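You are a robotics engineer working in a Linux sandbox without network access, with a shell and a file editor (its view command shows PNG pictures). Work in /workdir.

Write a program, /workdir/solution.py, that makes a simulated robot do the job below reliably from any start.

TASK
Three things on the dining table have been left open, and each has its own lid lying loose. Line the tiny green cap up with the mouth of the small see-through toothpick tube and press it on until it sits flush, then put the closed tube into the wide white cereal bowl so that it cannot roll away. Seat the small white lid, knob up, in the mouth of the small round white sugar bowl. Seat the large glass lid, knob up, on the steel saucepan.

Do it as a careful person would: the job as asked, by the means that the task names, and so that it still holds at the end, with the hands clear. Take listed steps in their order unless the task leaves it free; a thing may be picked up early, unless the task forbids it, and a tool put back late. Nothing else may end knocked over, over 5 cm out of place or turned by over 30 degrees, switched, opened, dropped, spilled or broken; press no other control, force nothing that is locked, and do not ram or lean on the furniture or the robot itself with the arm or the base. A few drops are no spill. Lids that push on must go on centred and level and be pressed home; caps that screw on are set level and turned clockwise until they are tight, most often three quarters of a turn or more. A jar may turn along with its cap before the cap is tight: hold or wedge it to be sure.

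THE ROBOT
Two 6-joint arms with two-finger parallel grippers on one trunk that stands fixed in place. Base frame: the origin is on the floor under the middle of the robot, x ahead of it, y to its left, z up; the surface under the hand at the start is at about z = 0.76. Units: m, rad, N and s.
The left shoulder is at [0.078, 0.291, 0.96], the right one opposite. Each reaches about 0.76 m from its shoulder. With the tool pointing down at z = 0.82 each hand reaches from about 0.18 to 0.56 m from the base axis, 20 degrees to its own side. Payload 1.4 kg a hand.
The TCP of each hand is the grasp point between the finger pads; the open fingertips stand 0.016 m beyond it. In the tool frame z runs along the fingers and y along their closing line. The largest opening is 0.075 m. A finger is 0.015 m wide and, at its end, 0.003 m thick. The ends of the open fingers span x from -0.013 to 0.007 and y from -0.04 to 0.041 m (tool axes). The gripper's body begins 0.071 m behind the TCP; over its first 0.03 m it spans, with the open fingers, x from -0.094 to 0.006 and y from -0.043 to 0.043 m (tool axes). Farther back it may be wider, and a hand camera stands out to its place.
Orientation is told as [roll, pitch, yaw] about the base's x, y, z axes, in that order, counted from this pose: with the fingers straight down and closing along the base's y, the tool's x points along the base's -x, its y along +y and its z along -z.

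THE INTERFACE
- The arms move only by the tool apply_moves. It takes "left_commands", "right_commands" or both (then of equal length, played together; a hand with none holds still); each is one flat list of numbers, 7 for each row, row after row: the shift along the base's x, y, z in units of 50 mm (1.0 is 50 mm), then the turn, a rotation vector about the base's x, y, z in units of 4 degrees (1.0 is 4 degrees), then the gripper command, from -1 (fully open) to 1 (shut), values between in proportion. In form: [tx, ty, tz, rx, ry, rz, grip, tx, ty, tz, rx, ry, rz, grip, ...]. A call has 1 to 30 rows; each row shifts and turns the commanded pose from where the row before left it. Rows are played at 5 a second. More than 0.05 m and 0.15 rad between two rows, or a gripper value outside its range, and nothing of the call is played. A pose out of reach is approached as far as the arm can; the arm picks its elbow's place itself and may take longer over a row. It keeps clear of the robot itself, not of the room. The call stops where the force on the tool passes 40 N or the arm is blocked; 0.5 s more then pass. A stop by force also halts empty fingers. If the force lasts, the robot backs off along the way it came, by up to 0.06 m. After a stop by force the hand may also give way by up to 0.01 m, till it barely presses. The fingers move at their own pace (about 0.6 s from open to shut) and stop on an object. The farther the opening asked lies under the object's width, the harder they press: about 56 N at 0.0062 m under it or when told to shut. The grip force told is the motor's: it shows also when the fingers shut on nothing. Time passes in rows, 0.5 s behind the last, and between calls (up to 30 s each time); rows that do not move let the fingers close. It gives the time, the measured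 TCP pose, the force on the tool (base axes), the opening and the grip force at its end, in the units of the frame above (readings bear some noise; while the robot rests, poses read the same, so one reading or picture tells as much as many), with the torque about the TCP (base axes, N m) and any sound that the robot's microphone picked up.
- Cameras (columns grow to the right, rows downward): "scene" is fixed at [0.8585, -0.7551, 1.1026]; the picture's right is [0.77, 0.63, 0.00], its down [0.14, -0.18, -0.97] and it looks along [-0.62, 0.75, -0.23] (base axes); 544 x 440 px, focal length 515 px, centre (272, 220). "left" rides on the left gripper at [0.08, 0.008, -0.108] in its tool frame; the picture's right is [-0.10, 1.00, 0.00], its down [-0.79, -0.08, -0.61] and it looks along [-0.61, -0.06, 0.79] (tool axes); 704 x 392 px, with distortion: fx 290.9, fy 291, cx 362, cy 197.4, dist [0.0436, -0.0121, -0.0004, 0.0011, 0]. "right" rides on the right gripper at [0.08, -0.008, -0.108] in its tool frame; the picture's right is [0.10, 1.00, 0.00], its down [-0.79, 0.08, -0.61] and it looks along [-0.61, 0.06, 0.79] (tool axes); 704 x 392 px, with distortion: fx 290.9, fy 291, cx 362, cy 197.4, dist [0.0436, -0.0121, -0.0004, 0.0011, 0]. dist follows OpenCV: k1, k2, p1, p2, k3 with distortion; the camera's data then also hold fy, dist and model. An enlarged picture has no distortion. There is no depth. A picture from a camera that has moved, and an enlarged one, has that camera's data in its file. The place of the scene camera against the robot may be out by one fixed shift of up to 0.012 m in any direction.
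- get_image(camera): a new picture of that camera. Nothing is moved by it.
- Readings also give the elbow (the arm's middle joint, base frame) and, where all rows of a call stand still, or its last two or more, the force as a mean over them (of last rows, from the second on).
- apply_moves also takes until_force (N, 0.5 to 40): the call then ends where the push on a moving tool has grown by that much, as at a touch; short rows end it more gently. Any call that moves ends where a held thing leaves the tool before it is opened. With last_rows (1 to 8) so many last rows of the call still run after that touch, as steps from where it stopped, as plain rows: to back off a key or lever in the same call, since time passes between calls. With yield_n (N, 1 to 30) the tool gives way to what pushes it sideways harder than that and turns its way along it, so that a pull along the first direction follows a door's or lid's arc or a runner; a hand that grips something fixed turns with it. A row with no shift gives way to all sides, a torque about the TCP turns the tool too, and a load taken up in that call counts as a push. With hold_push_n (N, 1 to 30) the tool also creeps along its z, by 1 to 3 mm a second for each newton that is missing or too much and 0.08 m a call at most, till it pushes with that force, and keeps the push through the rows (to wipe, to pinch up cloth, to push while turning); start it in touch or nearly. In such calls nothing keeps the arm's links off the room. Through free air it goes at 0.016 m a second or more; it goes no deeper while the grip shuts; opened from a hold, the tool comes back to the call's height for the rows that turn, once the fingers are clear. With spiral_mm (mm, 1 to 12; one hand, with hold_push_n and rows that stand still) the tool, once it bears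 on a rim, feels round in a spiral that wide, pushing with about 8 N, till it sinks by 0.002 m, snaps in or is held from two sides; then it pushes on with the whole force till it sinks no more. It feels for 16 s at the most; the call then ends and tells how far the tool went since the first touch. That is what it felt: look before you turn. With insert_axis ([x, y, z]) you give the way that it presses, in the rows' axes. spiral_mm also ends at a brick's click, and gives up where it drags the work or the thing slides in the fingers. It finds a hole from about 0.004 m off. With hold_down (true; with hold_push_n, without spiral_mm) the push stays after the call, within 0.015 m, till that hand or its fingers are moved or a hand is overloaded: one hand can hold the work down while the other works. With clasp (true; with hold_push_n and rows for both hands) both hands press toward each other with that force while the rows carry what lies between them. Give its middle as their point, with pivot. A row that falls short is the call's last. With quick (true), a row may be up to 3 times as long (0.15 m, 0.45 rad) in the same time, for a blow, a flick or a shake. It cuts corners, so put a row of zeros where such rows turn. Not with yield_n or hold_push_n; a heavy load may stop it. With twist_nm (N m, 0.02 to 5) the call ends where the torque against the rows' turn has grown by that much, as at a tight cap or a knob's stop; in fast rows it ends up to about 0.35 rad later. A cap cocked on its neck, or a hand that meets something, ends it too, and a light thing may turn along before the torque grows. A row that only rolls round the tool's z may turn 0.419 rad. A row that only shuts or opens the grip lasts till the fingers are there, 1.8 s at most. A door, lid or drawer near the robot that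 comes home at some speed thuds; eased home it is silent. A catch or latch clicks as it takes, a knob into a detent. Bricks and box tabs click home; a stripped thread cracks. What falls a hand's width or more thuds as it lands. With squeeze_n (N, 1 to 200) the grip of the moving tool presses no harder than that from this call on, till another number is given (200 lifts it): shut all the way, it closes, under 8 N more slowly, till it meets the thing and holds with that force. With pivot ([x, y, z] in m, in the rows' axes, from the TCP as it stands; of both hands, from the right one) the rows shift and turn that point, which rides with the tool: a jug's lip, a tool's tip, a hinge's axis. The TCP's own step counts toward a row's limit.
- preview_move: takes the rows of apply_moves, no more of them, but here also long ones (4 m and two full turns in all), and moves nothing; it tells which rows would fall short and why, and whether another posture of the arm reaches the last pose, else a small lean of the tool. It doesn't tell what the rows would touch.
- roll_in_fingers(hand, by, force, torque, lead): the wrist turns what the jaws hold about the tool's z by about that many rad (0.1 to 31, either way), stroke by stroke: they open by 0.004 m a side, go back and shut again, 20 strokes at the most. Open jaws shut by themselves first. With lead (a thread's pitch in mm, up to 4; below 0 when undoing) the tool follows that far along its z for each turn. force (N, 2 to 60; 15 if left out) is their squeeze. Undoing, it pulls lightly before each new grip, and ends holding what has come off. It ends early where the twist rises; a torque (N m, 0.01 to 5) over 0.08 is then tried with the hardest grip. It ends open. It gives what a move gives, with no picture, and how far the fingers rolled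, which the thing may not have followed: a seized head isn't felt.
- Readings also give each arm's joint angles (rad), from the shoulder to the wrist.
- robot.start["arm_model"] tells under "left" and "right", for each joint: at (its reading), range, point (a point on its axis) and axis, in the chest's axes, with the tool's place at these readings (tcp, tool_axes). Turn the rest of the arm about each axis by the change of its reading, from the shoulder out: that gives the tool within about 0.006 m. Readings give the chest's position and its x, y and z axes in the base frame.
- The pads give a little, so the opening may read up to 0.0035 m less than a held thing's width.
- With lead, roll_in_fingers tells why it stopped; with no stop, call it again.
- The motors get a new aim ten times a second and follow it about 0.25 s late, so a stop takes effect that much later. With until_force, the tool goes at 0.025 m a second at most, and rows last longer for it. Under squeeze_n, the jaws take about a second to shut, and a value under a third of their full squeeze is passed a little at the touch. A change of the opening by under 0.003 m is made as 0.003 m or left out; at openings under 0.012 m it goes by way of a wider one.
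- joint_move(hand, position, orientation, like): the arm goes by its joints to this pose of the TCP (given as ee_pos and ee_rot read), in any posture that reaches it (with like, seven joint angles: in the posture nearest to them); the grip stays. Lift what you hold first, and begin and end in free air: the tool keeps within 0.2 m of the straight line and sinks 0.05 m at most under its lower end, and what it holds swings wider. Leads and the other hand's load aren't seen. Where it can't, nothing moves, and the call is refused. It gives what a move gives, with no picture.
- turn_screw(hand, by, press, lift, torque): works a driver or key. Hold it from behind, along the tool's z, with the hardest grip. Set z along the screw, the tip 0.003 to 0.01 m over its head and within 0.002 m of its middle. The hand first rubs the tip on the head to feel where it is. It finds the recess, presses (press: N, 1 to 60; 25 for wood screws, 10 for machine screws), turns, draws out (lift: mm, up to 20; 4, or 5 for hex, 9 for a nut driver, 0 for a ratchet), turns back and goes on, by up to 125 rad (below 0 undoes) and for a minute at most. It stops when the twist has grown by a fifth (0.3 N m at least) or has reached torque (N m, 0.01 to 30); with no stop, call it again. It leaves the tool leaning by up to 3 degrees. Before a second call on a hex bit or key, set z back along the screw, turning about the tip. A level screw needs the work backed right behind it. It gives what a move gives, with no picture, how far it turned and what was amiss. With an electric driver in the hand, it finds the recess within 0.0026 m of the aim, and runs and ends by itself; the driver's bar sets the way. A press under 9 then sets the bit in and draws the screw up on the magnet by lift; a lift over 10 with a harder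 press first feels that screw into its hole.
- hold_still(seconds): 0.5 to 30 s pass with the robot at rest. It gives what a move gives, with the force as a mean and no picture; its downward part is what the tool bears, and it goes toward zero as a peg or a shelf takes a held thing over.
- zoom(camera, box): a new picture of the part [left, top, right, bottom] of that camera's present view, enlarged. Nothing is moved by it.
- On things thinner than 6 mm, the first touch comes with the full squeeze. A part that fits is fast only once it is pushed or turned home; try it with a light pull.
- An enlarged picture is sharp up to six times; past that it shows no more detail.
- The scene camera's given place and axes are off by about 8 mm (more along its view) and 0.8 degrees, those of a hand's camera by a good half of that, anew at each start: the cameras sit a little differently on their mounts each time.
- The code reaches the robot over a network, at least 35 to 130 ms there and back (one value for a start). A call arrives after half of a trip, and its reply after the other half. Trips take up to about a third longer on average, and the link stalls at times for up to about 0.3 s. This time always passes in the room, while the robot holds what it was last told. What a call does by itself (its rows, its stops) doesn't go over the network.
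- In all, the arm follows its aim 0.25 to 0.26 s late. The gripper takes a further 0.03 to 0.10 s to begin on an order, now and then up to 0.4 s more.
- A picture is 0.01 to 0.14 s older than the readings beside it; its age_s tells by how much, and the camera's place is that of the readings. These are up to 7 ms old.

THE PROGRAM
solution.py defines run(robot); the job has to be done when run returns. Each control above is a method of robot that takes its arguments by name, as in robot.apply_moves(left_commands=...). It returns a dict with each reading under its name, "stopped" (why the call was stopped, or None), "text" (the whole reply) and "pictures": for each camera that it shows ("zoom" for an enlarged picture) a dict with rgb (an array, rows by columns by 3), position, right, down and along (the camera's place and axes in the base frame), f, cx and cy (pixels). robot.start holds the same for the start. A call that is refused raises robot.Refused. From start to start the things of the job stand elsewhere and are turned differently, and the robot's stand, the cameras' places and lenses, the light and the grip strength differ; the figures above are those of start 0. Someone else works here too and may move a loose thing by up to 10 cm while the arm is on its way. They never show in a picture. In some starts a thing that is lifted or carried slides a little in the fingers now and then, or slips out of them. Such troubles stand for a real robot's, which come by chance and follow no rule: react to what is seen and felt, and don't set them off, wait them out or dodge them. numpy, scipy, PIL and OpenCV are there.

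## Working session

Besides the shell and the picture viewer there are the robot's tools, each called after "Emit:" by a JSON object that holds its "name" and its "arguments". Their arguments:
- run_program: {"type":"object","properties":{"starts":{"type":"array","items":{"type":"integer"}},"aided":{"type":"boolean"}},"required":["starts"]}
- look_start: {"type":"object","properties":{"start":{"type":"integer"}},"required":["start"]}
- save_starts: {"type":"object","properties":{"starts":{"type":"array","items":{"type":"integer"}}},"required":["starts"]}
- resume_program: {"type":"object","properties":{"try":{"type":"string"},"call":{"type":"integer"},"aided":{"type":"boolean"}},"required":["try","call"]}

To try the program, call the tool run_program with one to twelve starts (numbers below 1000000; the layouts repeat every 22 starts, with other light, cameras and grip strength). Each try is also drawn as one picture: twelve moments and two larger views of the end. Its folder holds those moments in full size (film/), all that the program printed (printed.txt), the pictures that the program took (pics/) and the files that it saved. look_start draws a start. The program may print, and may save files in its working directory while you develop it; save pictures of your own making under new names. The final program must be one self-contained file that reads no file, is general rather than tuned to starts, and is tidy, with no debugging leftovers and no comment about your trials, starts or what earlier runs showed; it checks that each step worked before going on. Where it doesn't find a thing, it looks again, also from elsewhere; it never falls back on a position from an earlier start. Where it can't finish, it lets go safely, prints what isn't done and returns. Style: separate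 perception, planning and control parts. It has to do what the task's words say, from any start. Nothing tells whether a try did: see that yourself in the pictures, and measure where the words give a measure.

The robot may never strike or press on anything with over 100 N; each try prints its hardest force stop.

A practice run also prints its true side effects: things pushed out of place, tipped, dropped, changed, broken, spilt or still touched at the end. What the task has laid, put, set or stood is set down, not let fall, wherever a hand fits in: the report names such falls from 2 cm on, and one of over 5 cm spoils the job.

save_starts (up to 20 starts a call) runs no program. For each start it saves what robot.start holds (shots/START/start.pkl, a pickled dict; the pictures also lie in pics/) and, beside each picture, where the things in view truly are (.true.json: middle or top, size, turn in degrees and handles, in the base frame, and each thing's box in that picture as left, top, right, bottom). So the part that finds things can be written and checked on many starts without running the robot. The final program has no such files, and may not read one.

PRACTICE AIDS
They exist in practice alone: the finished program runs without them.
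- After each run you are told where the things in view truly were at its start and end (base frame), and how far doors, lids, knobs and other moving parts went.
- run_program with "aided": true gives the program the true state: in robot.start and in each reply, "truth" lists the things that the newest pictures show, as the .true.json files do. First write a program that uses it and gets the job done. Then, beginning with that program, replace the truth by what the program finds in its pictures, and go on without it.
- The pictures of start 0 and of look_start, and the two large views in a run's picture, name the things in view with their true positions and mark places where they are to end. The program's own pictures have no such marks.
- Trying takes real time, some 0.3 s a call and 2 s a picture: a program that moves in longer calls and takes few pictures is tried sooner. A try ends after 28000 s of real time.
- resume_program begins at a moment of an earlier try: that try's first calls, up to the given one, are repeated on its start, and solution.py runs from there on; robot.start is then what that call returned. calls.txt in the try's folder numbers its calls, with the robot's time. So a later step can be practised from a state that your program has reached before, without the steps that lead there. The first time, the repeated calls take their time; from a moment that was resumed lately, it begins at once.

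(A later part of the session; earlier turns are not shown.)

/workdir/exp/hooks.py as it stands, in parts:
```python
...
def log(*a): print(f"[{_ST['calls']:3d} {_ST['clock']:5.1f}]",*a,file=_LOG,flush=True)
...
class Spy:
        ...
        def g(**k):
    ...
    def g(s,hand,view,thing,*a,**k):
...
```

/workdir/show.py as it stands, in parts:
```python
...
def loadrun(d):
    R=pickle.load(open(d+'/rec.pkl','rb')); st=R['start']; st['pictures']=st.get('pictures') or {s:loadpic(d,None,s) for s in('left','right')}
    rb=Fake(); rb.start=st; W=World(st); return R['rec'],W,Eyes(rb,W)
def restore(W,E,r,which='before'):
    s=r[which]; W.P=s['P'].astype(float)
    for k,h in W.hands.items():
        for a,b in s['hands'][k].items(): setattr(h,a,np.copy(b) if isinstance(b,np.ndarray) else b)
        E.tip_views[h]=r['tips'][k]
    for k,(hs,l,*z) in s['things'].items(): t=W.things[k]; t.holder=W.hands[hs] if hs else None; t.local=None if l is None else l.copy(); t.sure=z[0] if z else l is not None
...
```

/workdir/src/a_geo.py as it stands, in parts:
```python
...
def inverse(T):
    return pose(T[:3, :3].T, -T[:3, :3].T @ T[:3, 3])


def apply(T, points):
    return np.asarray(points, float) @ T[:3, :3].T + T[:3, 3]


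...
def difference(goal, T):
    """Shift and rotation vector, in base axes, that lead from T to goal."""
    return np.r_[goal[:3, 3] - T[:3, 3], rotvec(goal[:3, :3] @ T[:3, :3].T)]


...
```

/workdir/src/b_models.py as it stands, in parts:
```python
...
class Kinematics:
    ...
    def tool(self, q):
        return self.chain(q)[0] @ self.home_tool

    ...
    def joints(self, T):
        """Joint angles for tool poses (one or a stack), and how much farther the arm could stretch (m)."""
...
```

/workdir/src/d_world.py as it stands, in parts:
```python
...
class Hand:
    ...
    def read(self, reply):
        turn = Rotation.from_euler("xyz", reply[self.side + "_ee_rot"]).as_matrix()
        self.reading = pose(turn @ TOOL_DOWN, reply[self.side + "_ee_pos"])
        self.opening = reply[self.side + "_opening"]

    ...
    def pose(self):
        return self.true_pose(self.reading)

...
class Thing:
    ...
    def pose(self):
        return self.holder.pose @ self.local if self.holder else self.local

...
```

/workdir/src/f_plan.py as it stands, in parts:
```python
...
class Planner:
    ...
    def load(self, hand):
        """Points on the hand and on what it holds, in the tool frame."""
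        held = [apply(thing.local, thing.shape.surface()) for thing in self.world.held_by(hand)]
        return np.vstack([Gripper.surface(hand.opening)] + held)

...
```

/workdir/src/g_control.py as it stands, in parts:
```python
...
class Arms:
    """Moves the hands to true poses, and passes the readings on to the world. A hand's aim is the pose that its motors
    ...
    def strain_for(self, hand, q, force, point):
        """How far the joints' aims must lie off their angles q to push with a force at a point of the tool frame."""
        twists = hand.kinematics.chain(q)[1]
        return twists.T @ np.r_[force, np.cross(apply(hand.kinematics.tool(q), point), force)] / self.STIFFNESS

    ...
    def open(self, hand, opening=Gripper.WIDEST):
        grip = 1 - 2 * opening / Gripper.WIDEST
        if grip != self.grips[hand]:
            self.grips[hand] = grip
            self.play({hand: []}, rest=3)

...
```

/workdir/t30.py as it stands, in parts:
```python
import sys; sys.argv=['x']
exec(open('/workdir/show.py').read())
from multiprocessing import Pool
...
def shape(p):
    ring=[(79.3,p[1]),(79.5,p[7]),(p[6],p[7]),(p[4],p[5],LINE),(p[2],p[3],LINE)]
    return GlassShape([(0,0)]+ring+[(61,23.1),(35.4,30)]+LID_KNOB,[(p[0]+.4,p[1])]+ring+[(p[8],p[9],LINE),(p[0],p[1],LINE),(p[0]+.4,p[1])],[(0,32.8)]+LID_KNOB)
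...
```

```bash
cd /workdir && cat lib.py; cat show.py; cat t35.py; cat t31.py | head -40
```

```text
import pickle,sys,glob,os,time,json
for _f in sorted(glob.glob('/workdir/src/[a-z]_*.py')): exec(compile(open(_f).read(),_f,'exec'))
np.set_printoptions(precision=4,suppress=True,linewidth=200)
TN={'sugar bowl lid':'sugar lid','sugar bowl':'sugar bowl','toothpick tube':'tube','cereal bowl':'cereal bowl','saucepan lid':'glass lid','saucepan':'saucepan'}
def truthd(tr):
    out={}
    for t in tr:
        n='cap' if t['name']=='lid' and t['size'][0]<0.03 else TN.get(t['name'])
        if n: out[n]=t
    return out
def true_pose(n,t):
    c=np.array(t['centre'],float)
    if n=='saucepan': c[1]-=0.083
    if n=='tube': return along_axis(c*[1,1,0]+[-0.025,0,0.7705],[1,0,0])
    return along_axis([c[0],c[1],0.76])
def start_of(n): return pickle.load(open(f'/workdir/shots/{n}/start.pkl','rb'))
def truth_of(n):
    f=glob.glob(f'/workdir/shots/{n}/pics/*scene.true.json')[0]
    return {k:true_pose(k,t) for k,t in truthd(json.load(open(f))['things']).items()}
def bgr(view): return (cv2.cvtColor(view.lab,cv2.COLOR_Lab2BGR)*255).clip(0,255).astype(np.uint8)
def dots(im,px,sc,col):
    for u in px:
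        if abs(u).max()<3000: cv2.circle(im,tuple(np.round(((u+0.5)*sc-0.5)*16).astype(int)),12,col,-1,cv2.LINE_AA,4)
def draw(view,items,sc=1,text=''):
    im=bgr(view); im[view.free==0]=im[view.free==0]*[1,0.6,0.6]+[40,0,0] if 0 else (im[view.free==0]*0.7+[60,0,0]).clip(0,255)
    im=cv2.resize(im,None,fx=sc,fy=sc,interpolation=cv2.INTER_CUBIC)
    for it in items:
        if view.depth(apply(it[1],it[0].middle))<0.02: continue
        P,_=view.contour(it[0],it[1])
        if len(P): dots(im,view.project(P),sc,it[2] if len(it)>2 else (0,0,255))
    cv2.putText(im,text,(3,14),0,0.45,(0,255,255),1)
    return im
def mont(ims,cols,out='/workdir/v/a.png',sc=1):
    H=max(i.shape[0] for i in ims);W=max(i.shape[1] for i in ims)
    res=[cv2.copyMakeBorder(i,0,H-i.shape[0],0,W-i.shape[1],0) for i in ims]
    while len(res)%cols: res.append(np.zeros_like(res[0]))
    im=np.vstack([np.hstack(res[k:k+cols]) for k in range(0,len(res),cols)])
    cv2.imwrite(out,cv2.resize(im,None,fx=sc,fy=sc,interpolation=cv2.INTER_AREA) if sc!=1 else im)
# show.py rundir idx... : overlays of recorded looks (after state red, prediction green)
exec(open('/workdir/lib.py').read())
class Fake: pass
def loadpic(d,pic,side):
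    if pic:
        calls=[int(l.split()[0]) for l in open(d+'/calls.txt') if l.split()[-1] in('zoom','get_image')]
        fs=sorted([x for x in glob.glob(d+'/pics/*.png') if not os.path.basename(x).startswith('000')],key=lambda x:int(os.path.basename(x).split('_')[0]))
        f=fs[calls.index(pic[0])-len(calls)][:-4]
    else: f=f'{d}/pics/000_{side}'
    p=json.load(open(f+'.json')); p['rgb']=cv2.imread(f+'.png')[:,:,::-1]; return p
def loadrun(d):
    R=pickle.load(open(d+'/rec.pkl','rb')); st=R['start']; st['pictures']=st.get('pictures') or {s:loadpic(d,None,s) for s in('left','right')}
    rb=Fake(); rb.start=st; W=World(st); return R['rec'],W,Eyes(rb,W)
def restore(W,E,r,which='before'):
    s=r[which]; W.P=s['P'].astype(float)
    for k,h in W.hands.items():
        for a,b in s['hands'][k].items(): setattr(h,a,np.copy(b) if isinstance(b,np.ndarray) else b)
        E.tip_views[h]=r['tips'][k]
    for k,(hs,l,*z) in s['things'].items(): t=W.things[k]; t.holder=W.hands[hs] if hs else None; t.local=None if l is None else l.copy(); t.sure=z[0] if z else l is not None
def rundir(a): return a if os.path.isdir(a) else sorted(glob.glob(f'/workdir/runs/*{a}*'))[-1]
if __name__=='__main__' and sys.argv[0].endswith('show.py'):
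    d=rundir(sys.argv[1]); rec,W,E=loadrun(d); ims=[]; sc=1
    for a in sys.argv[2:]:
        if a.startswith('s='): sc=float(a[2:]); continue
        r=rec[int(a.rstrip('n'))]; v=View(loadpic(d,r['pic'],r['side'])); h=W.hands[r['side']]; th=W.things[r['thing']]
        restore(W,E,r); pred=inverse(h.camera)@th.pose if th.known else None
        restore(W,E,r,'after'); E._aim(h,v,th)
        im=draw(v,[],1,f"#{a} {r['side']} {r['thing']} {r['ok']} q{r['fit'][1] if r['fit'] else 0:.2f}")
        if not a.endswith('n'):
          for T,col in ((pred,(0,200,0)),(r['fit'][0] if r['fit'] else None,(0,0,255))):
            if T is not None:
                P,_=v.contour(th.shape,v.pose@T)
                if len(P): dots(im,v.project(P[~v.hidden(P)]),1,col)
        ims.append(im)
    mont(ims,2 if sc>0.7 else 3,sc=sc)
# the last moves before a lid is let go
import glob,re,sys
for f in sorted(sum((glob.glob(f'/workdir/runs/{r}_*/log.txt') for r in sys.argv[2:]),[])):
    L=open(f).read().split('\n'); cur=None
    for i,l in enumerate(L):
        if '>> seat_lid' in l: cur=l.split('seat_lid')[1].split()[0]
        if '== lower' in l and cur==sys.argv[1]:
            seq=[]; j=i-1
            while j>0 and '>> locate' not in L[j] and len(seq)<11:
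                m=re.search(r'mv (\w)(\d+) .*off \[(.*?)\]',L[j])
                if m:
                    seq.append(','.join(f'{float(x):.0f}' for x in m.group(3).split()).replace('-0','0'))
                    if int(m.group(2))>8: break
                elif ' track ' in L[j] and (not seq or seq[-1]!='|'): seq.append('|')
                j-=1
            s=next((x for x in L[i:] if '== seated '+cur in x),'')
            print(f.split('/')[-2][1:].replace('_start',':'),' '.join(seq[::-1]),' =>',re.sub(' +',' ',s.split('lid')[-1]))
# review of the start pictures on saved starts: what is found, and false finds
exec(open('/workdir/lib.py').read())
from multiprocessing import Pool
class F: pass
def one(n):
    st=start_of(n); W=World(st); rb=F(); rb.start=st; E=Eyes(rb,W); tr=truth_of(n); t=time.process_time()
    for h,v in E.wide.items(): E.calibrate(h,v); E.review(h,v)
    out=''
    for k,th in W.things.items():
        if th.sure and k in tr:
            e=np.linalg.norm((th.pose[:3,3]-tr[k][:3,3])[:2]); out+=k[0]+k.split()[-1][0]+(f'!{e*1000:.0f}' if e>0.045 else '')+' '
    return f'{n}: {out}{time.process_time()-t:.0f}s'
with Pool(2) as P: print(' | '.join(P.map(one,sorted(int(x) for x in os.listdir('shots')))))
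```

```bash
cd /workdir && ./lg 021_start28 "^.{14}(#|>>|==|!!)|#|>>|==|!!" 170 100 135 | cut -c1-170 | head -80
```

```text
[101 190.6] >> locate closed tube
[101 190.6] >> look_at closed tube 0.2600 closed tube
[101 190.6] == viewpoint left [0.592 0.045 0.778] -> T[542 102 895]z[0.19 -0.28 -0.94] 
[104 196.2] #79 track l cereal bowl OK f291 q[0.94 0.94] c0.93 in [-1.1 -0.9 -1.1] 0.2 at [591 48 794] err [11.1 7.6 -0.3]
[104 196.2] #80 track l sugar bowl OK f291 q[0.58 0.57] c0.39 in [-0.7 0.5 -1 ] 0.1 at [579 -229 793] err [16.3 9.8 0.9]
[104 196.2] #81 track l sugar lid OK f291 q[0.79] c1.00 in [-0.3 -0.8 0.2] 0.2 at [365 -126 778] err [14.9 3.3 0 ]
[105 196.2] #82 propose l closed tube OK f936 q[0.76] c0.94 at [587 50 779] 2.4s
[105 196.2] #83 _accept l closed tube OK f936 q[0.76] c0.94 at [588 50 777] ax [-0.58 0.81 0.01]
[105 196.2] >> seat_lid sugar lid sugar bowl
[105 196.2] >> locate sugar lid sugar bowl
[105 196.2] >> locate sugar lid
[105 196.2] >> pick sugar lid [left,right] 
[105 196.2] >> locate sugar lid
[109 209.1] #84 track r cereal bowl OK f291 q[0.65 0.65] c0.46 in [2.1 -6.4 1 ] 0.7 at [591 50 794] err [11.4 9.5 -0.3] 1.9s
[109 209.1] #85 track r saucepan MISS f291 q[0.48 0.48] c0.59 
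[109 209.1] #86 track r glass lid MISS f291 q[0.44 0.44] c0.69 1.2s
[109 209.1] #87 track r sugar lid OK f291 q[0.82 0.82] c1.00 in [-1.3 1.4 0.8] 0.2 at [366 -125 778] err [16.2 4.2 0.1]
[109 209.1] #88 propose r saucepan OK f291 q[0.54] c0.63 at [598 329 805] 3.5s
[109 209.1] #89 propose r glass lid OK f291 q[0.56] c0.75 at [369 347 789] 2.0s
[109 209.1] #90 _accept r glass lid OK f291 q[0.56] c0.75 at [355 353 789] err [1.6 -3.6 0 ]
[110 209.1] #91 track r sugar lid OK f960 q[0.81] c1.00 in [-0.1 0.1 0 ] 0.0 at [366 -125 778] err [16.1 4.2 0.1]
[110 209.1] >> look_at saucepan 0.3000
[110 209.1] == viewpoint left [0.581 0.281 0.806] -> T[477 276 951]z[0.34 -0.01 -0.94] 
[112 222.7] #92 track l cereal bowl OK f291 q[0.9 0.9] c1.00 in [3.8 -0.3 0.2] 0.2 at [591 50 794] err [10.9 10.5 -0.4]
[112 222.7] #93 track l saucepan OK f291 q[0.74 0.74] c0.95 in [5.9 1.8 4.4] 0.1 at [584 288 806] err [4.1 8.3 -3.3]
[112 222.7] >> locate sugar lid
[114 226.5] #94 track r cereal bowl OK f291 q[0.67 0.67] c0.46 in [0.4 -0.7 0.2] 0.1 at [591 50 794] err [10.9 10.5 -0.4]
[114 226.5] #95 track r saucepan MISS f291 q[0.5 0.5] c0.61 1.1s
[114 226.5] #96 track r glass lid OK f291 q[0.58 0.57] c0.74 in [0.4 0.5 0.8] 0.0 at [354 356 789] err [0.8 -1.2 0 ] 1.2s
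[114 226.5] #97 track r sugar lid OK f291 q[0.78] c1.00 in [-0.2 0.2 0.2] 0.0 at [366 -124 778] err [15.8 4.9 0.1]
[114 226.5] #98 propose r saucepan OK f291 q[0.48] c0.60 at [579 271 805] 2.0s
[115 226.5] #99 track r sugar lid OK f960 q[0.82] c1.00 in [0 0.1 -0.1] 0.0 at [366 -124 778] err [15.7 4.9 0.1]
[115 226.5] >> look_at saucepan 0.3000
[115 226.5] == viewpoint left [0.584 0.288 0.806] -> T[480 282 951]z[0.34 -0.01 -0.94] 
[117 236.0] #100 track l cereal bowl OK f291 q[0.91] c1.00 in [2.6 -0.3 -0.1] 0.1 at [591 51 794] err [10.8 10.7 -0.4]
[117 236.0] #101 track l saucepan OK f291 q[0.74 0.74] c0.96 in [2.8 -0.1 1.3] 0.3 at [586 288 806] err [5.8 8.1 -3.3]
[117 236.0] >> locate sugar lid
[119 239.2] #102 track r cereal bowl OK f291 q[0.64 0.64] c0.44 in [0.2 -0.2 0.1] 0.0 at [591 51 794] err [10.8 10.7 -0.4]
[119 239.2] #103 track r saucepan MISS f291 q[0.51 0.51] c0.63 
[119 239.2] #104 track r glass lid OK f291 q[0.53 0.53] c0.73 in [0.3 0.3 0.5] 0.0 at [353 357 789] err [0.4 -0.3 0 ] 1.0s
[119 239.2] #105 track r sugar lid OK f291 q[0.8] c1.00 in [-0.2 0.1 0.2] 0.0 at [366 -124 778] err [15.7 5.1 0.1]
[119 239.2] #106 propose r saucepan MISS f291 q[0.41 0.32] c0.53 
[120 239.2] #107 track r sugar lid OK f968 q[0.82] c1.00 in [0 0.1 -0.1] 0.0 at [366 -124 778] err [15.7 5.1 0.1]
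[120 239.2] >> look_at saucepan 0.3000
[120 239.2] == viewpoint left [0.586 0.288 0.806] -> T[482 281 951]z[0.34 -0.01 -0.94] 
[122 245.5] #108 track l cereal bowl OK f291 q[0.91] c1.00 in [0.4 1 -0.4] 0.1 at [591 51 794] err [10.8 10.7 -0.4]
[122 245.5] #109 track l saucepan OK f291 q[0.75] c0.96 in [0.7 -0.6 0.1] 0.1 at [584 289 806] err [4.4 8.8 -3.3]
[122 245.5] >> locate sugar lid
[124 248.3] #110 track r cereal bowl OK f291 q[0.63 0.63] c0.46 in [0.1 -0.3 0.1] 0.0 at [591 51 794] err [10.7 10.8 -0.4]
[124 248.3] #111 track r saucepan MISS f291 q[0.51 0.51] c0.63 
[124 248.3] #112 track r glass lid OK f291 q[0.54 0.54] c0.73 in [0.3 0.1 0.2] 0.0 at [353 357 789] err [0.2 0.3 0 ] 1.1s
[124 248.3] #113 track r sugar lid OK f291 q[0.79] c1.00 in [-0.1 0 0.2] 0.0 at [366 -124 778] err [15.7 5.2 0.1]
[124 248.3] #114 propose r saucepan MISS f291 q[0.35 0.3 ] c0.55 
[125 248.3] #115 track r sugar lid OK f955 q[0.81] c1.00 in [-0.1 0.1 0 ] 0.0 at [366 -124 778] err [15.7 5.2 0.1]
[125 248.3] !! TROUBLE in pick the sugar lid can't be made out from close by
[125 248.3] >> seat_lid sugar lid sugar bowl
[125 248.3] >> locate sugar lid sugar bowl
[125 248.3] >> locate sugar lid
[125 248.3] >> pick sugar lid [left,right] 
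[125 248.3] >> look_at saucepan 0.3000
[125 248.3] == viewpoint left [0.584 0.289 0.806] -> T[489 278 956]z[0.3 0.16 -0.94] 
[127 256.1] #116 track l cereal bowl OK f291 q[0.78] c0.48 in [-0.7 -1.6 -0.5] 0.2 at [591 51 794] err [10.6 10.9 -0.4]
[127 256.1] #117 track l saucepan OK f291 q[0.77] c0.96 in [0.8 0.2 0.7] 0.1 at [585 289 806] err [5.1 9 -3.3]
[127 256.1] #118 track l sugar bowl OK f291 q[0.71] c0.69 in [-0.7 -0.9 -1.3] 0.0 at [580 -226 793] err [17 12.8 0.9]
[127 256.1] >> locate sugar lid
[129 263.0] #119 track r cereal bowl OK f291 q[0.69 0.69] c0.71 in [-1.1 -0.1 0.5] 0.1 at [591 51 794] err [10.7 11 -0.4] 1.1s
[129 263.0] #120 track r saucepan MISS f291 q[0.36 0.36] c0.19 1.5s
[129 263.0] #121 track r sugar bowl OK f291 q[0.61 0.61] c1.00 in [0.3 0.8 -0.1] 0.1 at [580 -226 793] err [17 13 0.9]
[129 263.0] #122 track r sugar lid OK f291 q[0.8] c1.00 in [0.9 -0.1 0.4] 0.0 at [366 -123 778] err [15.7 5.6 0.1]
[130 263.0] #123 track r sugar lid OK f955 q[0.84] c1.00 in [0 0.1 0 ] 0.0 at [366 -123 778] err [15.7 5.6 0.1]
[130 263.0] >> close_in right sugar lid T[12 0 37]z[-0.42 0 -0.91] T[361 -122 799]z[0.41 -0.11 -0.91]
[133 270.4] #124 track r sugar lid OK f892 q[0.8 0.8] c1.00 in [-0.9 0 0.4] 0.1 at [366 -123 778] err [15.8 5.6 0.1]
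[135 271.9] #125 track r sugar lid OK f819 q[0.76 0.76] c0.97 in [-0.1 0 0.3] 0.0 at [366 -123 778] err [15.8 5.6 0.1]
```

```bash
cd /workdir && ./lg 021_start29 . 210 44 72 | head -70
```

```text
[44 88.7] mv l4 [477 115 826] F[-3 2 2] o21.5 off [0.9 -0.1 0.6] 0.1
[45 88.7] #43 track r tube OK f791 q[0.71] c0.57 in [0 0 0.1] 0.0 at [486 53 805] ax [0 0.95 0.32] err [0.6 -3.8 -0.7]
[45 88.7] #44 track r cap OK f791 q[0.87 0.87] c0.63 in [0.1 0.2 0 ] 0.2 at [479 106 829] ax [-0.39 0.77 0.51] err [0.4 -5.7 -0.1]
[46 88.7] #45 track l cap OK f510 q[0.87] c0.48 in [0 0 0.2] 0.1 at [480 106 830] ax [-0.39 0.77 0.51] err [1.4 -6 0.6]
[46 88.7] #46 track l tube OK f510 q[0.72 0.72] c0.78 in [-1.2 -1.7 0.1] 0.2 at [485 52 805] ax [0.01 0.95 0.32] err [0.2 -4.6 -0.8]
[47 90.9] mv l3 [475 103 820] F[0 1 3] o21.5 off [-1.5 0.2 -1.3] 0.4
[48 90.9] #47 track r tube OK f832 q[0.75] c0.57 in [0 0 0.1] 0.0 at [485 52 805] ax [0.01 0.95 0.32] err [0.1 -4.6 -0.9]
[48 90.9] #48 track r cap OK f832 q[0.81 0.81] c0.41 in [-0.1 0.1 -0.2] 0.0 at [477 94 823] ax [-0.38 0.78 0.5 ] err [0.6 -4.6 -0.2]
[49 90.9] #49 track l cap OK f575 q[0.87] c0.47 in [0 0 0.1] 0.1 at [478 94 823] ax [-0.38 0.78 0.5 ] err [1.6 -4.5 0.4]
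[49 90.9] #50 track l tube OK f575 q[0.7 0.7] c0.79 in [-0.4 0 0.1] 0.1 at [485 52 805] ax [0.01 0.95 0.32] err [0.1 -4.6 -0.9]
[49 90.9] == rim -> [-4.656 0.92 13.052] 
[50 92.9] mv l2 [474 97 817] F[0 0 2] o21.5 off [-1.8 -0.7 -2.9] 0.3
[51 94.1] mv l3 [477 99 820] F[0 0 -3] o21.5 off [0.9 1.1 0.2] 0.7
[52 94.1] #51 track r tube OK f826 q[0.75] c0.56 in [0 0 0.1] 0.0 at [485 52 805] ax [0.01 0.95 0.32] err [-0.1 -4.7 -0.1]
[52 94.1] #52 track r cap OK f826 q[0.76 0.36] c0.43 in [1.6 0.2 -0.6] 0.0 at [478 90 822] ax [-0.39 0.77 0.5 ] err [1.1 -3.6 -0.5]
[53 94.1] #53 track l cap OK f589 q[0.88] c0.47 in [0 0 0] 0.1 at [479 90 823] ax [-0.39 0.77 0.5 ] err [1.8 -3.7 0.3]
[53 94.1] #54 track l tube OK f589 q[0.67 0.67] c0.69 in [0 0.9 0.1] 0.1 at [486 53 805] ax [0.01 0.95 0.32] err [0.6 -4.2 0 ]
[53 94.1] == rim -> [-4.714 -0.928 8.276] 
[53 94.1] >> hook
[54 98.4] mv l11 [481 91 814] F[-4 0 1] o21.3 off [-1 1.2 0.1] 0.2
[55 98.4] #55 track r tube OK f877 q[0.78 0.78] c0.48 in [0 -0.1 0.1] 0.1 at [485 53 804] ax [0.01 0.95 0.32] err [0.2 -4.2 -0.6]
[55 98.4] #56 track r cap OK f877 q[0.76 0.38] c0.23 in [1.2 0.4 -0.2] 2.1 at [482 82 816] ax [-0.36 0.79 0.49] err [0.9 -4.2 -0.6]
[56 98.4] #57 track l cap OK f634 q[0.84 0.84] c0.49 in [0 -0.6 0.1] 0.1 at [483 82 817] ax [-0.36 0.8 0.49] err [1.8 -4.5 -0.4]
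[56 98.4] #58 track l tube OK f634 q[0.69 0.69] c0.45 in [-0.2 0.2 0 ] 0.1 at [486 53 804] ax [0.01 0.95 0.32] err [0.6 -4.3 -0.5]
[56 98.4] == rim -> [-0.089 -0.317 -1.627] 
[56 98.4] >> slide_on
[57 106.0] mv l29 [489 81 809] F[-3 1 3] o21.3 off [-0.4 0.6 2.3] 0.9
[58 106.0] #59 track r tube OK f927 q[0.77 0.77] c0.46 in [0 -0.1 0 ] 0.1 at [487 52 804] ax [0.01 0.95 0.32] err [-0.4 -3.4 -0.3]
[58 106.0] #60 track r cap OK f927 q[0.88 0.69] c0.26 in [0.1 -1.1 -0.1] 0.3 at [487 69 811] ax [0.02 0.95 0.31] err [1 -7.1 -0.3]
[59 106.0] #61 track l cap OK f799 q[0.88 0.88] c0.48 in [0 0 0] 0.6 at [488 68 811] ax [0.03 0.95 0.3 ] err [1.6 -7.5 0.1]
[59 106.0] #62 track l tube OK f799 q[0.63 0.62] c0.20 in [-1.2 -0.6 0 ] 0.3 at [487 51 804] ax [0.01 0.95 0.31] err [0.4 -4.4 0.3]
[59 106.0] == rim -> [-0.224 -0.425 -14.343] 
[59 106.0] >> press_home
[60 106.0] preview_move ['every row is in reach']
[61 111.2] mv l10 [490 80 807] F[0 9 2] o21.3 r10 [480 44 812] F[1 -9 -4] o19.7 stopped in row 10 (right hand): the arm was blocked; the commanded pose is now the measured one ['stops so far: 1']
[62 112.8] hold_still {'seconds': 1.0} ['stops so far: 1']
[62 112.8] !! TROUBLE in press_together stopped in row 10 (right hand): the arm was blocked; the commanded pose is now the measured one
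[62 112.8] >> stow_tube closed tube cereal bowl
[62 112.8] >> fetch_both
[62 112.8] >> locate tube cap
[62 112.8] >> line_up
[62 112.8] == meeting tube cap -> [T[388 -41 812]z[0.02 0.79 -0.61],T[409 54 846]z[0.44 -0.67 -0.6 ]] 
[63 117.2] mv l16 [439 138 839] F[4 0 -3] o21.3 ['stops so far: 1'] off [-0.1 -2.3 0.6] 0.7
[64 121.5] mv r18 [383 -24 822] F[0 0 2] o19.7 ['stops so far: 1'] off [-0.5 5.9 4.2] 1.6
[65 125.1] mv l15 [413 57 844] F[3 0 -1] o21.3 ['stops so far: 1'] off [-0.1 -1 3.3] 1.3
[66 125.1] #63 track r tube OK f808 q[0.73 0.73] c0.57 in [0 -0.3 0 ] 0.1 at [391 -15 816] ax [0.31 0.88 0.37] err [-0.6 -3.2 0.7]
[66 125.1] #64 track r cap OK f808 q[0.84 0.42] c0.49 in [1.2 1.8 0 ] 0.8 at [413 46 844] ax [-0.1 0.85 0.52] err [0.9 -5 -0.5]
[67 125.1] #65 track l cap OK f513 q[0.87 0.87] c0.49 in [0.1 -0.2 0.4] 1.1 at [414 46 844] ax [-0.08 0.85 0.52] err [1.9 -5.5 -0.5]
[67 125.1] #66 track l tube OK f513 q[0.72 0.72] c0.79 in [-0.8 -1.7 0.3] 0.1 at [391 -17 815] ax [0.32 0.88 0.36] err [-1 -4.6 -0.4]
[68 127.7] mv l4 [400 44 841] F[4 -1 -3] o21.3 ['stops so far: 1'] off [-1.3 -1.3 1.6] 1.0
[69 127.7] #67 track r tube OK f802 q[0.72] c0.57 in [0 0 0.1] 0.0 at [391 -17 814] ax [0.32 0.88 0.36] err [-1.1 -4.6 -0.6]
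[69 127.7] #68 track r cap OK f802 q[0.83 0.83] c0.54 in [0.7 -0.1 -0.2] 0.1 at [400 34 841] ax [-0.1 0.84 0.53] err [0 -4.5 -0.8]
[70 127.7] #69 track l cap OK f522 q[0.87] c0.49 in [0 0 -0] 0.2 at [400 34 842] ax [-0.09 0.84 0.53] err [0.4 -4.5 -0.3]
[70 127.7] #70 track l tube OK f522 q[0.72 0.71] c0.80 in [-0.1 -0.1 0.2] 0.0 at [391 -17 814] ax [0.32 0.88 0.36] err [-0.8 -4.6 -0.7]
[71 130.0] mv l4 [395 33 833] F[0 1 2] o21.3 ['stops so far: 1'] off [-3.2 -1.8 -1.2] 1.1
[72 130.0] #71 track r tube OK f857 q[0.72] c0.56 in [0 0 0.1] 0.0 at [391 -17 814] ax [0.32 0.88 0.36] err [-1 -3.7 -0.7]
[72 130.0] #72 track r cap OK f857 q[0.83 0.83] c0.30 in [0.1 0.4 -0.2] 0.0 at [395 22 834] ax [-0.1 0.84 0.54] err [-0.1 -4.7 -0.9]
```

```bash
cd /workdir && ./lg 021_start29 "#|>>|==|!!|DROP" 150 178 206 | head -70
```

```text
[179 333.1] #155 track l cereal bowl OK f291 q[0.95 0.95] c0.36 in [2.4 1.7 2.1] 0.3 at [631 27 794] err [0.9 -12.6 0.2]
[179 333.1] #156 track l saucepan OK f291 q[0.61 0.6 ] c0.41 in [-0.6 2 -0.5] 0.4 at [639 267 805] err [8.6 -12.9 -3.6] 3.9s
[180 333.1] #157 track l glass lid MISS f423 q[0.3 0.29] c0.75 5.0s
[180 333.1] #158 track l saucepan OK f423 q[0.57 0.56] c0.41 in [-0.1 0 -0.3] 0.0 at [638 267 805] err [8.4 -12.9 -3.6] 2.1s
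[181 333.1] #159 track l glass lid MISS f423 q[0.32 0.27] c0.75 4.5s
[181 333.1] #160 track l saucepan OK f423 q[0.55 0.54] c0.41 in [0 0 -0.2] 0.0 at [638 267 805] err [8.3 -12.9 -3.6] 1.7s
[181 333.1] !! TROUBLE in seat_lid the glass lid isn't where it was
[181 333.1] >> seat_lid glass lid saucepan
[181 333.1] >> locate glass lid saucepan
[181 333.1] >> locate saucepan
[182 354.4] !! TROUBLE in seat_lid the glass lid slipped out of the fingers
[182 354.4] >> seat_lid glass lid saucepan
[182 354.4] >> locate glass lid saucepan
[182 354.4] >> look_at glass lid 0.2600 glass lid saucepan
[182 354.4] == viewpoint left [0.65 0.265 0.875] -> T[564 253 975]z[0.49 0.1 -0.87] 
[185 359.9] #161 track l cereal bowl OK f291 q[0.89] c1.00 in [0 -0.3 -0.7] 0.1 at [631 28 794] err [0.8 -12.5 0.1]
[185 359.9] #162 track l saucepan MISS f291 q[0.52 0.49] c0.86 1.7s
[185 359.9] #163 track l glass lid OK f291 q[0.52 0.5 ] c0.93 in [-8.1 -9.5 -16.2] 1.0 at [630 264 874] err [14.4 -13.4 -5.4] 5.0s
[185 359.9] #164 track l sugar bowl OK f291 q[0.77] c0.26 in [-0.1 0 -0.8] 0.0 at [646 -197 793] err [-5.4 -11.9 0.9]
[185 359.9] #165 track l sugar lid OK f291 q[0.71 0.7 ] c0.43 in [1 -2.8 -4.3] 0.5 at [646 -194 836] err [-6.5 -8.5 -0.4]
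[185 359.9] #166 propose l saucepan OK f291 q[0.44] c0.44 at [631 257 805] 3.0s
[185 359.9] >> look_at saucepan 0.2600 glass lid saucepan
[185 359.9] == viewpoint left [0.638 0.267 0.805] -> T[570 259 919]z[0.33 0.07 -0.94] 
[187 374.0] #167 track l cereal bowl OK f291 q[0.88] c0.74 in [2.3 1.7 0.5] 0.1 at [631 27 794] err [1.4 -12.9 0.1]
[187 374.0] #168 track l glass lid MISS f291 q[0.48 0.47] c0.85 2.2s
[187 374.0] #169 track l sugar bowl OK f291 q[0.78] c0.37 in [0.3 0.6 0 ] 0.1 at [646 -197 793] err [-5.3 -12.1 0.9]
[187 374.0] #170 track l sugar lid OK f291 q[0.68 0.68] c0.36 in [1.1 1.6 2.2] 0.2 at [645 -194 836] err [-6.6 -8.9 -0.4] 1.3s
[187 374.0] #171 propose l saucepan MISS f291 q[0.45 0.33] c0.72 
[187 374.0] #172 propose l glass lid MISS f291 q[0.33 0.25] c0.58 
[189 380.2] #173 track l cereal bowl OK f291 q[0.83 0.25] c0.77 in [-3.3 -18.3 -5.5] 1.6 at [621 30 794] err [-8.8 -9.8 0.1]
[189 380.2] #174 track l saucepan MISS f291 q[0.39 0.36] c0.90 3.1s
[189 380.2] #175 track l glass lid OK f291 q[0.5 0.48] c0.88 in [-2.7 -7.8 -4.4] 0.9 at [628 264 874] err [12.1 -13.1 -4.7] 4.0s
[189 380.2] #176 track l sugar bowl OK f291 q[0.83 0.83] c0.30 in [-1.5 -2.3 -2.2] 0.1 at [646 -197 793] err [-5.4 -11.8 0.9]
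[189 380.2] #177 track l sugar lid OK f291 q[0.76] c0.30 in [0.5 -0.4 0.1] 0.2 at [645 -193 836] err [-6.8 -7.6 -0.5]
[189 380.2] #178 propose l saucepan MISS f291 q[0.46 0.43] c0.29 
[191 392.1] #179 track r cereal bowl OK f291 q[0.85] c0.85 in [-0.4 1.6 0.1] 0.1 at [630 28 794] err [0.1 -11.8 0.1]
[191 392.1] #180 track r saucepan MISS f291 q[0.5 0.5] c0.40 1.1s
[191 392.1] #181 track r glass lid OK f291 q[0.53 0.52] c0.53 in [0 1.2 -0.8] 0.2 at [628 264 875] ax [0.01 -0.02 1 ] err [11.8 -13.1 -4.2] 1.3s
[191 392.1] #182 track r sugar bowl OK f291 q[0.76] c0.45 in [-0.1 0.4 0.2] 0.0 at [646 -197 793] err [-5.5 -11.9 0.9]
[191 392.1] #183 track r sugar lid OK f291 q[0.76 0.76] c0.59 in [-5.4 0.9 4.3] 0.3 at [650 -195 835] err [-1.6 -10.2 -0.6]
[191 392.1] #184 propose r saucepan OK f291 q[0.4] c0.53 at [757 -296 805] 3.0s
[193 401.6] #185 track l saucepan OK f291 q[0.59 0.59] c0.33 in [-4.2 -2.3 0.5] 0.3 at [639 266 805] err [8.7 -13.7 -3.6] 1.3s
[193 401.6] #186 track l glass lid OK f291 q[0.66 0.66] c0.32 in [0.4 0.2 0.1] 0.1 at [628 264 875] err [11.7 -13.1 -4.1] 1.6s
[193 401.6] #187 track l sugar bowl OK f291 q[0.8] c0.65 in [0.1 -0.5 0.2] 0.1 at [646 -197 793] err [-5.5 -12 0.9]
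[193 401.6] #188 track l sugar lid OK f291 q[0.68] c0.76 in [-0.9 -3.5 -2.8] 0.0 at [646 -196 836] err [-5.9 -10.7 -0.5]
[193 401.6] == seated glass lid False [-11.2 -1.8 2.5] 1.2
[193 401.6] >> locate glass lid
[193 401.6] >> pick glass lid [left,right] 
[193 401.6] >> locate glass lid
[195 408.4] #189 track l glass lid MISS f291 q[0.49 0.48] c0.61 4.2s
[195 408.4] #190 propose l glass lid MISS f291 q[0.31 0.3 ] c0.66 
[196 408.4] #191 track l glass lid MISS f598 q[0.39 0.36] c0.61 4.2s
[197 408.4] #192 track l saucepan OK f291 q[0.57 0.57] c0.42 in [1.3 1.2 0.7] 0.1 at [639 266 805] err [8.6 -13.8 -3.6] 2.9s
[197 408.4] #193 track l glass lid MISS f291 q[0.45 0.45] c0.60 2.3s
[197 408.4] #194 propose l glass lid MISS f291 q[0.33 0.32] c0.65 
[197 408.4] >> look_at glass lid 0.3000
[197 408.4] == viewpoint left [0.628 0.264 0.875] -> T[515 244 1003]z[0.5 -0.03 -0.87] 
[199 428.0] #195 track l cereal bowl OK f291 q[0.97 0.97] c0.33 in [0 -0.2 0.5] 0.1 at [630 28 794] err [-0.2 -12.3 0.1]
[199 428.0] #196 track l saucepan MISS f291 q[0.5 0.48] c0.91 1.4s
[199 428.0] #197 track l glass lid MISS f291 q[0.47 0.47] c1.00 2.0s
[199 428.0] #198 propose l saucepan OK f291 q[0.49] c0.91 at [637 266 805] 3.7s
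[199 428.0] #199 propose l glass lid MISS f291 q[0.51 0.37] c0.09 
[199 428.0] >> locate glass lid
[199 428.0] >> look_at glass lid 0.2600 glass lid
[199 428.0] == viewpoint left [0.628 0.264 0.875] -> T[546 250 979]z[0.5 -0.03 -0.87] 
[201 440.0] #200 track l cereal bowl OK f291 q[0.93] c0.27 in [-0.1 0.2 0.6] 0.0 at [630 28 794] err [-0.1 -12.3 0.1]
[201 440.0] #201 track l saucepan MISS f291 q[0.45 0.45] c0.89 1.6s
[201 440.0] #202 track l glass lid MISS f291 q[0.47 0.47] c0.95 2.1s
[201 440.0] #203 propose l saucepan OK f291 q[0.46] c0.84 at [634 264 805] 4.1s
[201 440.0] #204 propose l glass lid OK f291 q[0.39] c0.65 at [814 547 789] 2.1s
```

```bash
cd /workdir && grep -l "blocked" runs/0{14,15,16,17,18,19,20,21}*/log.txt; python3 show.py 021_start29 163 162 191 197 s=0.9 && echo ok
```

```text
runs/021_start29/log.txt
okgrep: runs/017*/log.txt: No such file or directory
```

View /workdir/v/a.png

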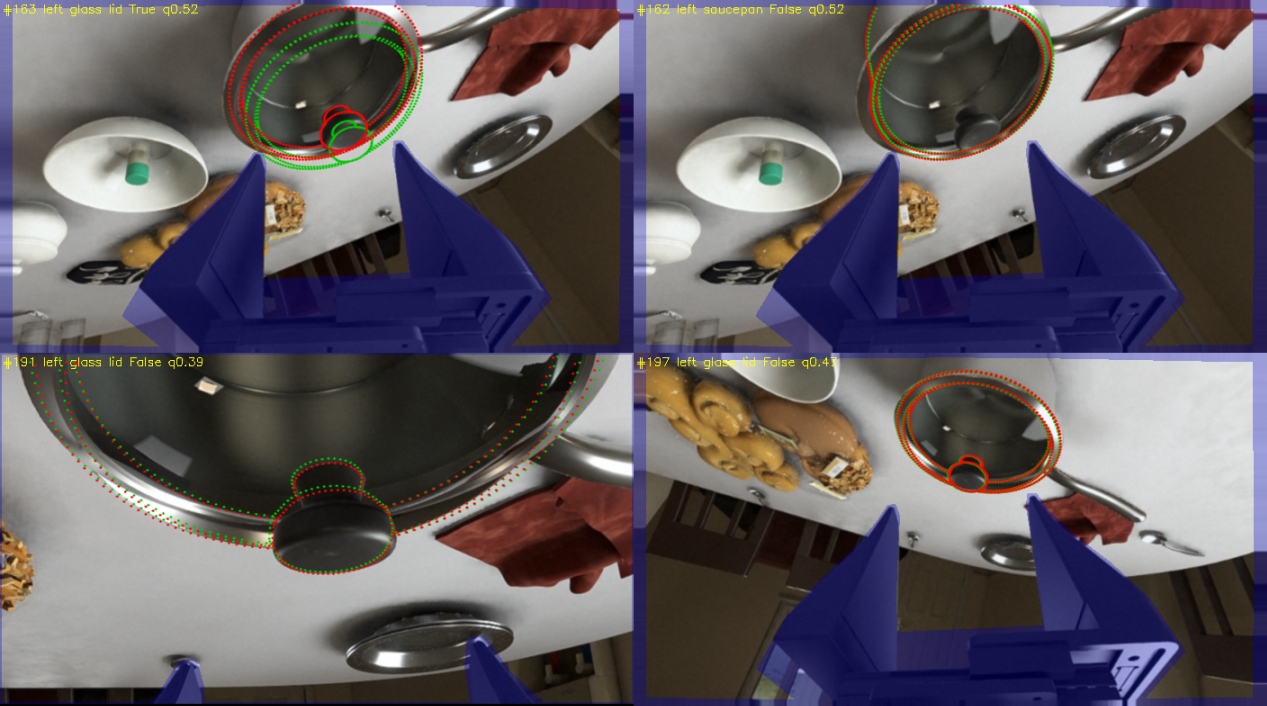

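```bash
cd /workdir && python3 show.py 021_start27 134 134n s=1 && python3 - <<'E'
import cv2
im=cv2.imread('/workdir/v/a.png'); h,w=im.shape[:2]
a=im[:260,180:540]; b=im[:260,w//2+180:w//2+540]
import numpy as np
cv2.imwrite('/workdir/v/a.png',cv2.resize(np.hstack([a,b]),None,fx=2,fy=2,interpolation=cv2.INTER_CUBIC))
E
```

```text
(no output)
```

View /workdir/v/a.png

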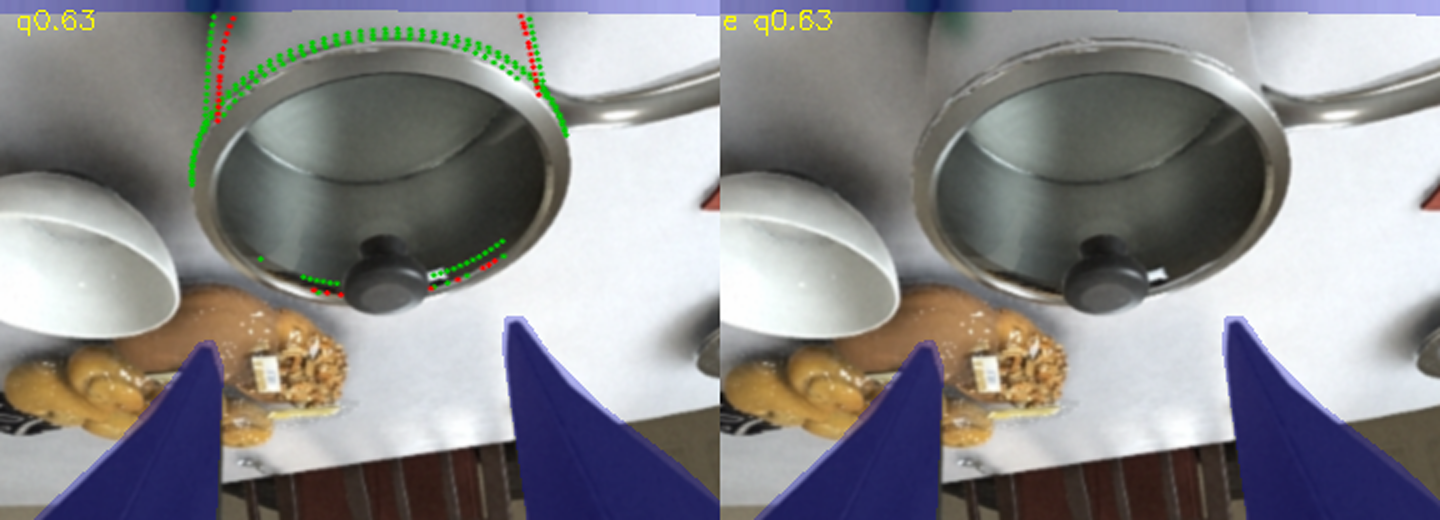

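```bash
cd /workdir && cat > t37.py <<'E'
# strain of each hand in press_together over the runs
exec(open('/workdir/show.py').read().split("if __name__")[0])
import re
for d in sorted(glob.glob('/workdir/runs/0[12][089]_*')+glob.glob('/workdir/runs/021_*')):
    try: R=pickle.load(open(d+'/rec.pkl','rb'))
    except Exception: continue
    if not R.get('states'): continue
    L=open(d+'/log.txt').read().split('\n')
    for call,s in R['states'].items():
        if s['tag']!='press_home': continue
        rec,W,E=loadrun(d); restore(W,E,dict(before=s['state'],tips=s['tips'])); A=Arms(None,W)
        cap,tube=W.things['cap'],W.things['tube']
        i=next(k for k,l in enumerate(L) if '>> press_home' in l and int(l[1:4])==call)
        seq=[]
        for l in L[i+1:]:
            if 'press_together' in l: break
            m=re.search(r'mv .*?F\[(.*?)\].*?F\[(.*?)\]',l)
            if m: seq.append('/'.join(f"{np.linalg.norm([float(x) for x in g.split()]):.0f}" for g in m.groups())+('B' if 'blocked' in l else '')+('S' if 'snap' in l else ''))
        out=''
        for own,sign in ((cap.holder,1),(tube.holder,-1)):
            q=own.kinematics.joints(own.reading)[0]; way=own.reading[:3,:3]@own.pose[:3,:3].T@(-tube.axis)*sign
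            e=difference(own.kinematics.tool(q+A.strain_for(own,q,12*way,apply(inverse(own.pose),cap.middle))),own.reading)
            out+=f' {np.linalg.norm(e[:3])*1000:.0f}mm {np.degrees(np.linalg.norm(e[3:])):.1f}d'
        print(os.path.basename(d)[1:].replace('_start',':'),out,' '.join(seq))
E
python3 t37.py
```

```text
18:10  30mm 5.1d 75mm 17.0d 12/14S 2/1
18:11  42mm 5.2d 80mm 15.9d 12/11S 2/3
18:12  39mm 5.5d 63mm 15.3d 11/11S 1/2
18:13  42mm 6.5d 75mm 17.4d 12/13S 2/3
18:14  33mm 5.2d 83mm 18.3d 10/12S 1/2
18:4  41mm 7.1d 103mm 20.5d 12/12S 3/1
18:6  33mm 5.3d 82mm 17.6d 11/13S 3/2
18:7  36mm 5.1d 89mm 17.8d 12/13S 2/5
18:8  45mm 5.8d 67mm 15.9d 10/13S 1/1
18:9  44mm 5.3d 76mm 14.9d 12/11S 1/2
19:1  55mm 9.8d 73mm 15.9d 10/13S 1/2
19:15  38mm 5.4d 61mm 15.0d 11/12S 1/2
19:16  34mm 5.0d 83mm 16.6d 9/11S 3/4
19:17  37mm 5.4d 69mm 16.4d 12/13S 2/1
19:18  40mm 5.4d 81mm 15.8d 11/16S 1/1
19:2  35mm 6.6d 94mm 19.3d 10/13S 4/4
19:20  36mm 5.1d 87mm 17.2d 11/15S 3/4
19:21  33mm 4.9d 72mm 15.4d 10/14S 2/2
20:13  46mm 7.4d 77mm 17.7d 12/12S 1/2
20:19  48mm 7.8d 85mm 18.1d 12/14S 2/2
20:22  39mm 7.0d 94mm 19.7d 11/14S 2/3
20:23  63mm 10.4d 70mm 14.9d 11/16S 1/8
20:24  35mm 6.6d 92mm 19.0d 10/14S 2/3
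20:25  47mm 6.2d 84mm 17.7d 13/16S 3/7
20:26  35mm 5.2d 84mm 17.0d 11/12S 1/4
20:28  29mm 4.9d 69mm 15.2d 10/11S 1/3
20:29  34mm 4.9d 87mm 17.6d 10/16S 1/4
21:13  42mm 6.6d 74mm 17.3d 12/12S 1/2
21:28  32mm 5.1d 82mm 17.4d 10/12S 4/1
21:29  36mm 5.1d 89mm 17.8d 9/10B
21:29  36mm 5.8d 79mm 17.8d 11/14S 3/2
21:30  41mm 5.8d 77mm 17.6d 10/13S 3/2
21:31  37mm 5.1d 75mm 15.6d 12/12S 1/3
21:32  29mm 4.3d 75mm 16.0d 11/15S 2/4
21:35  42mm 6.6d 75mm 17.3d 12/13S 2/2
```

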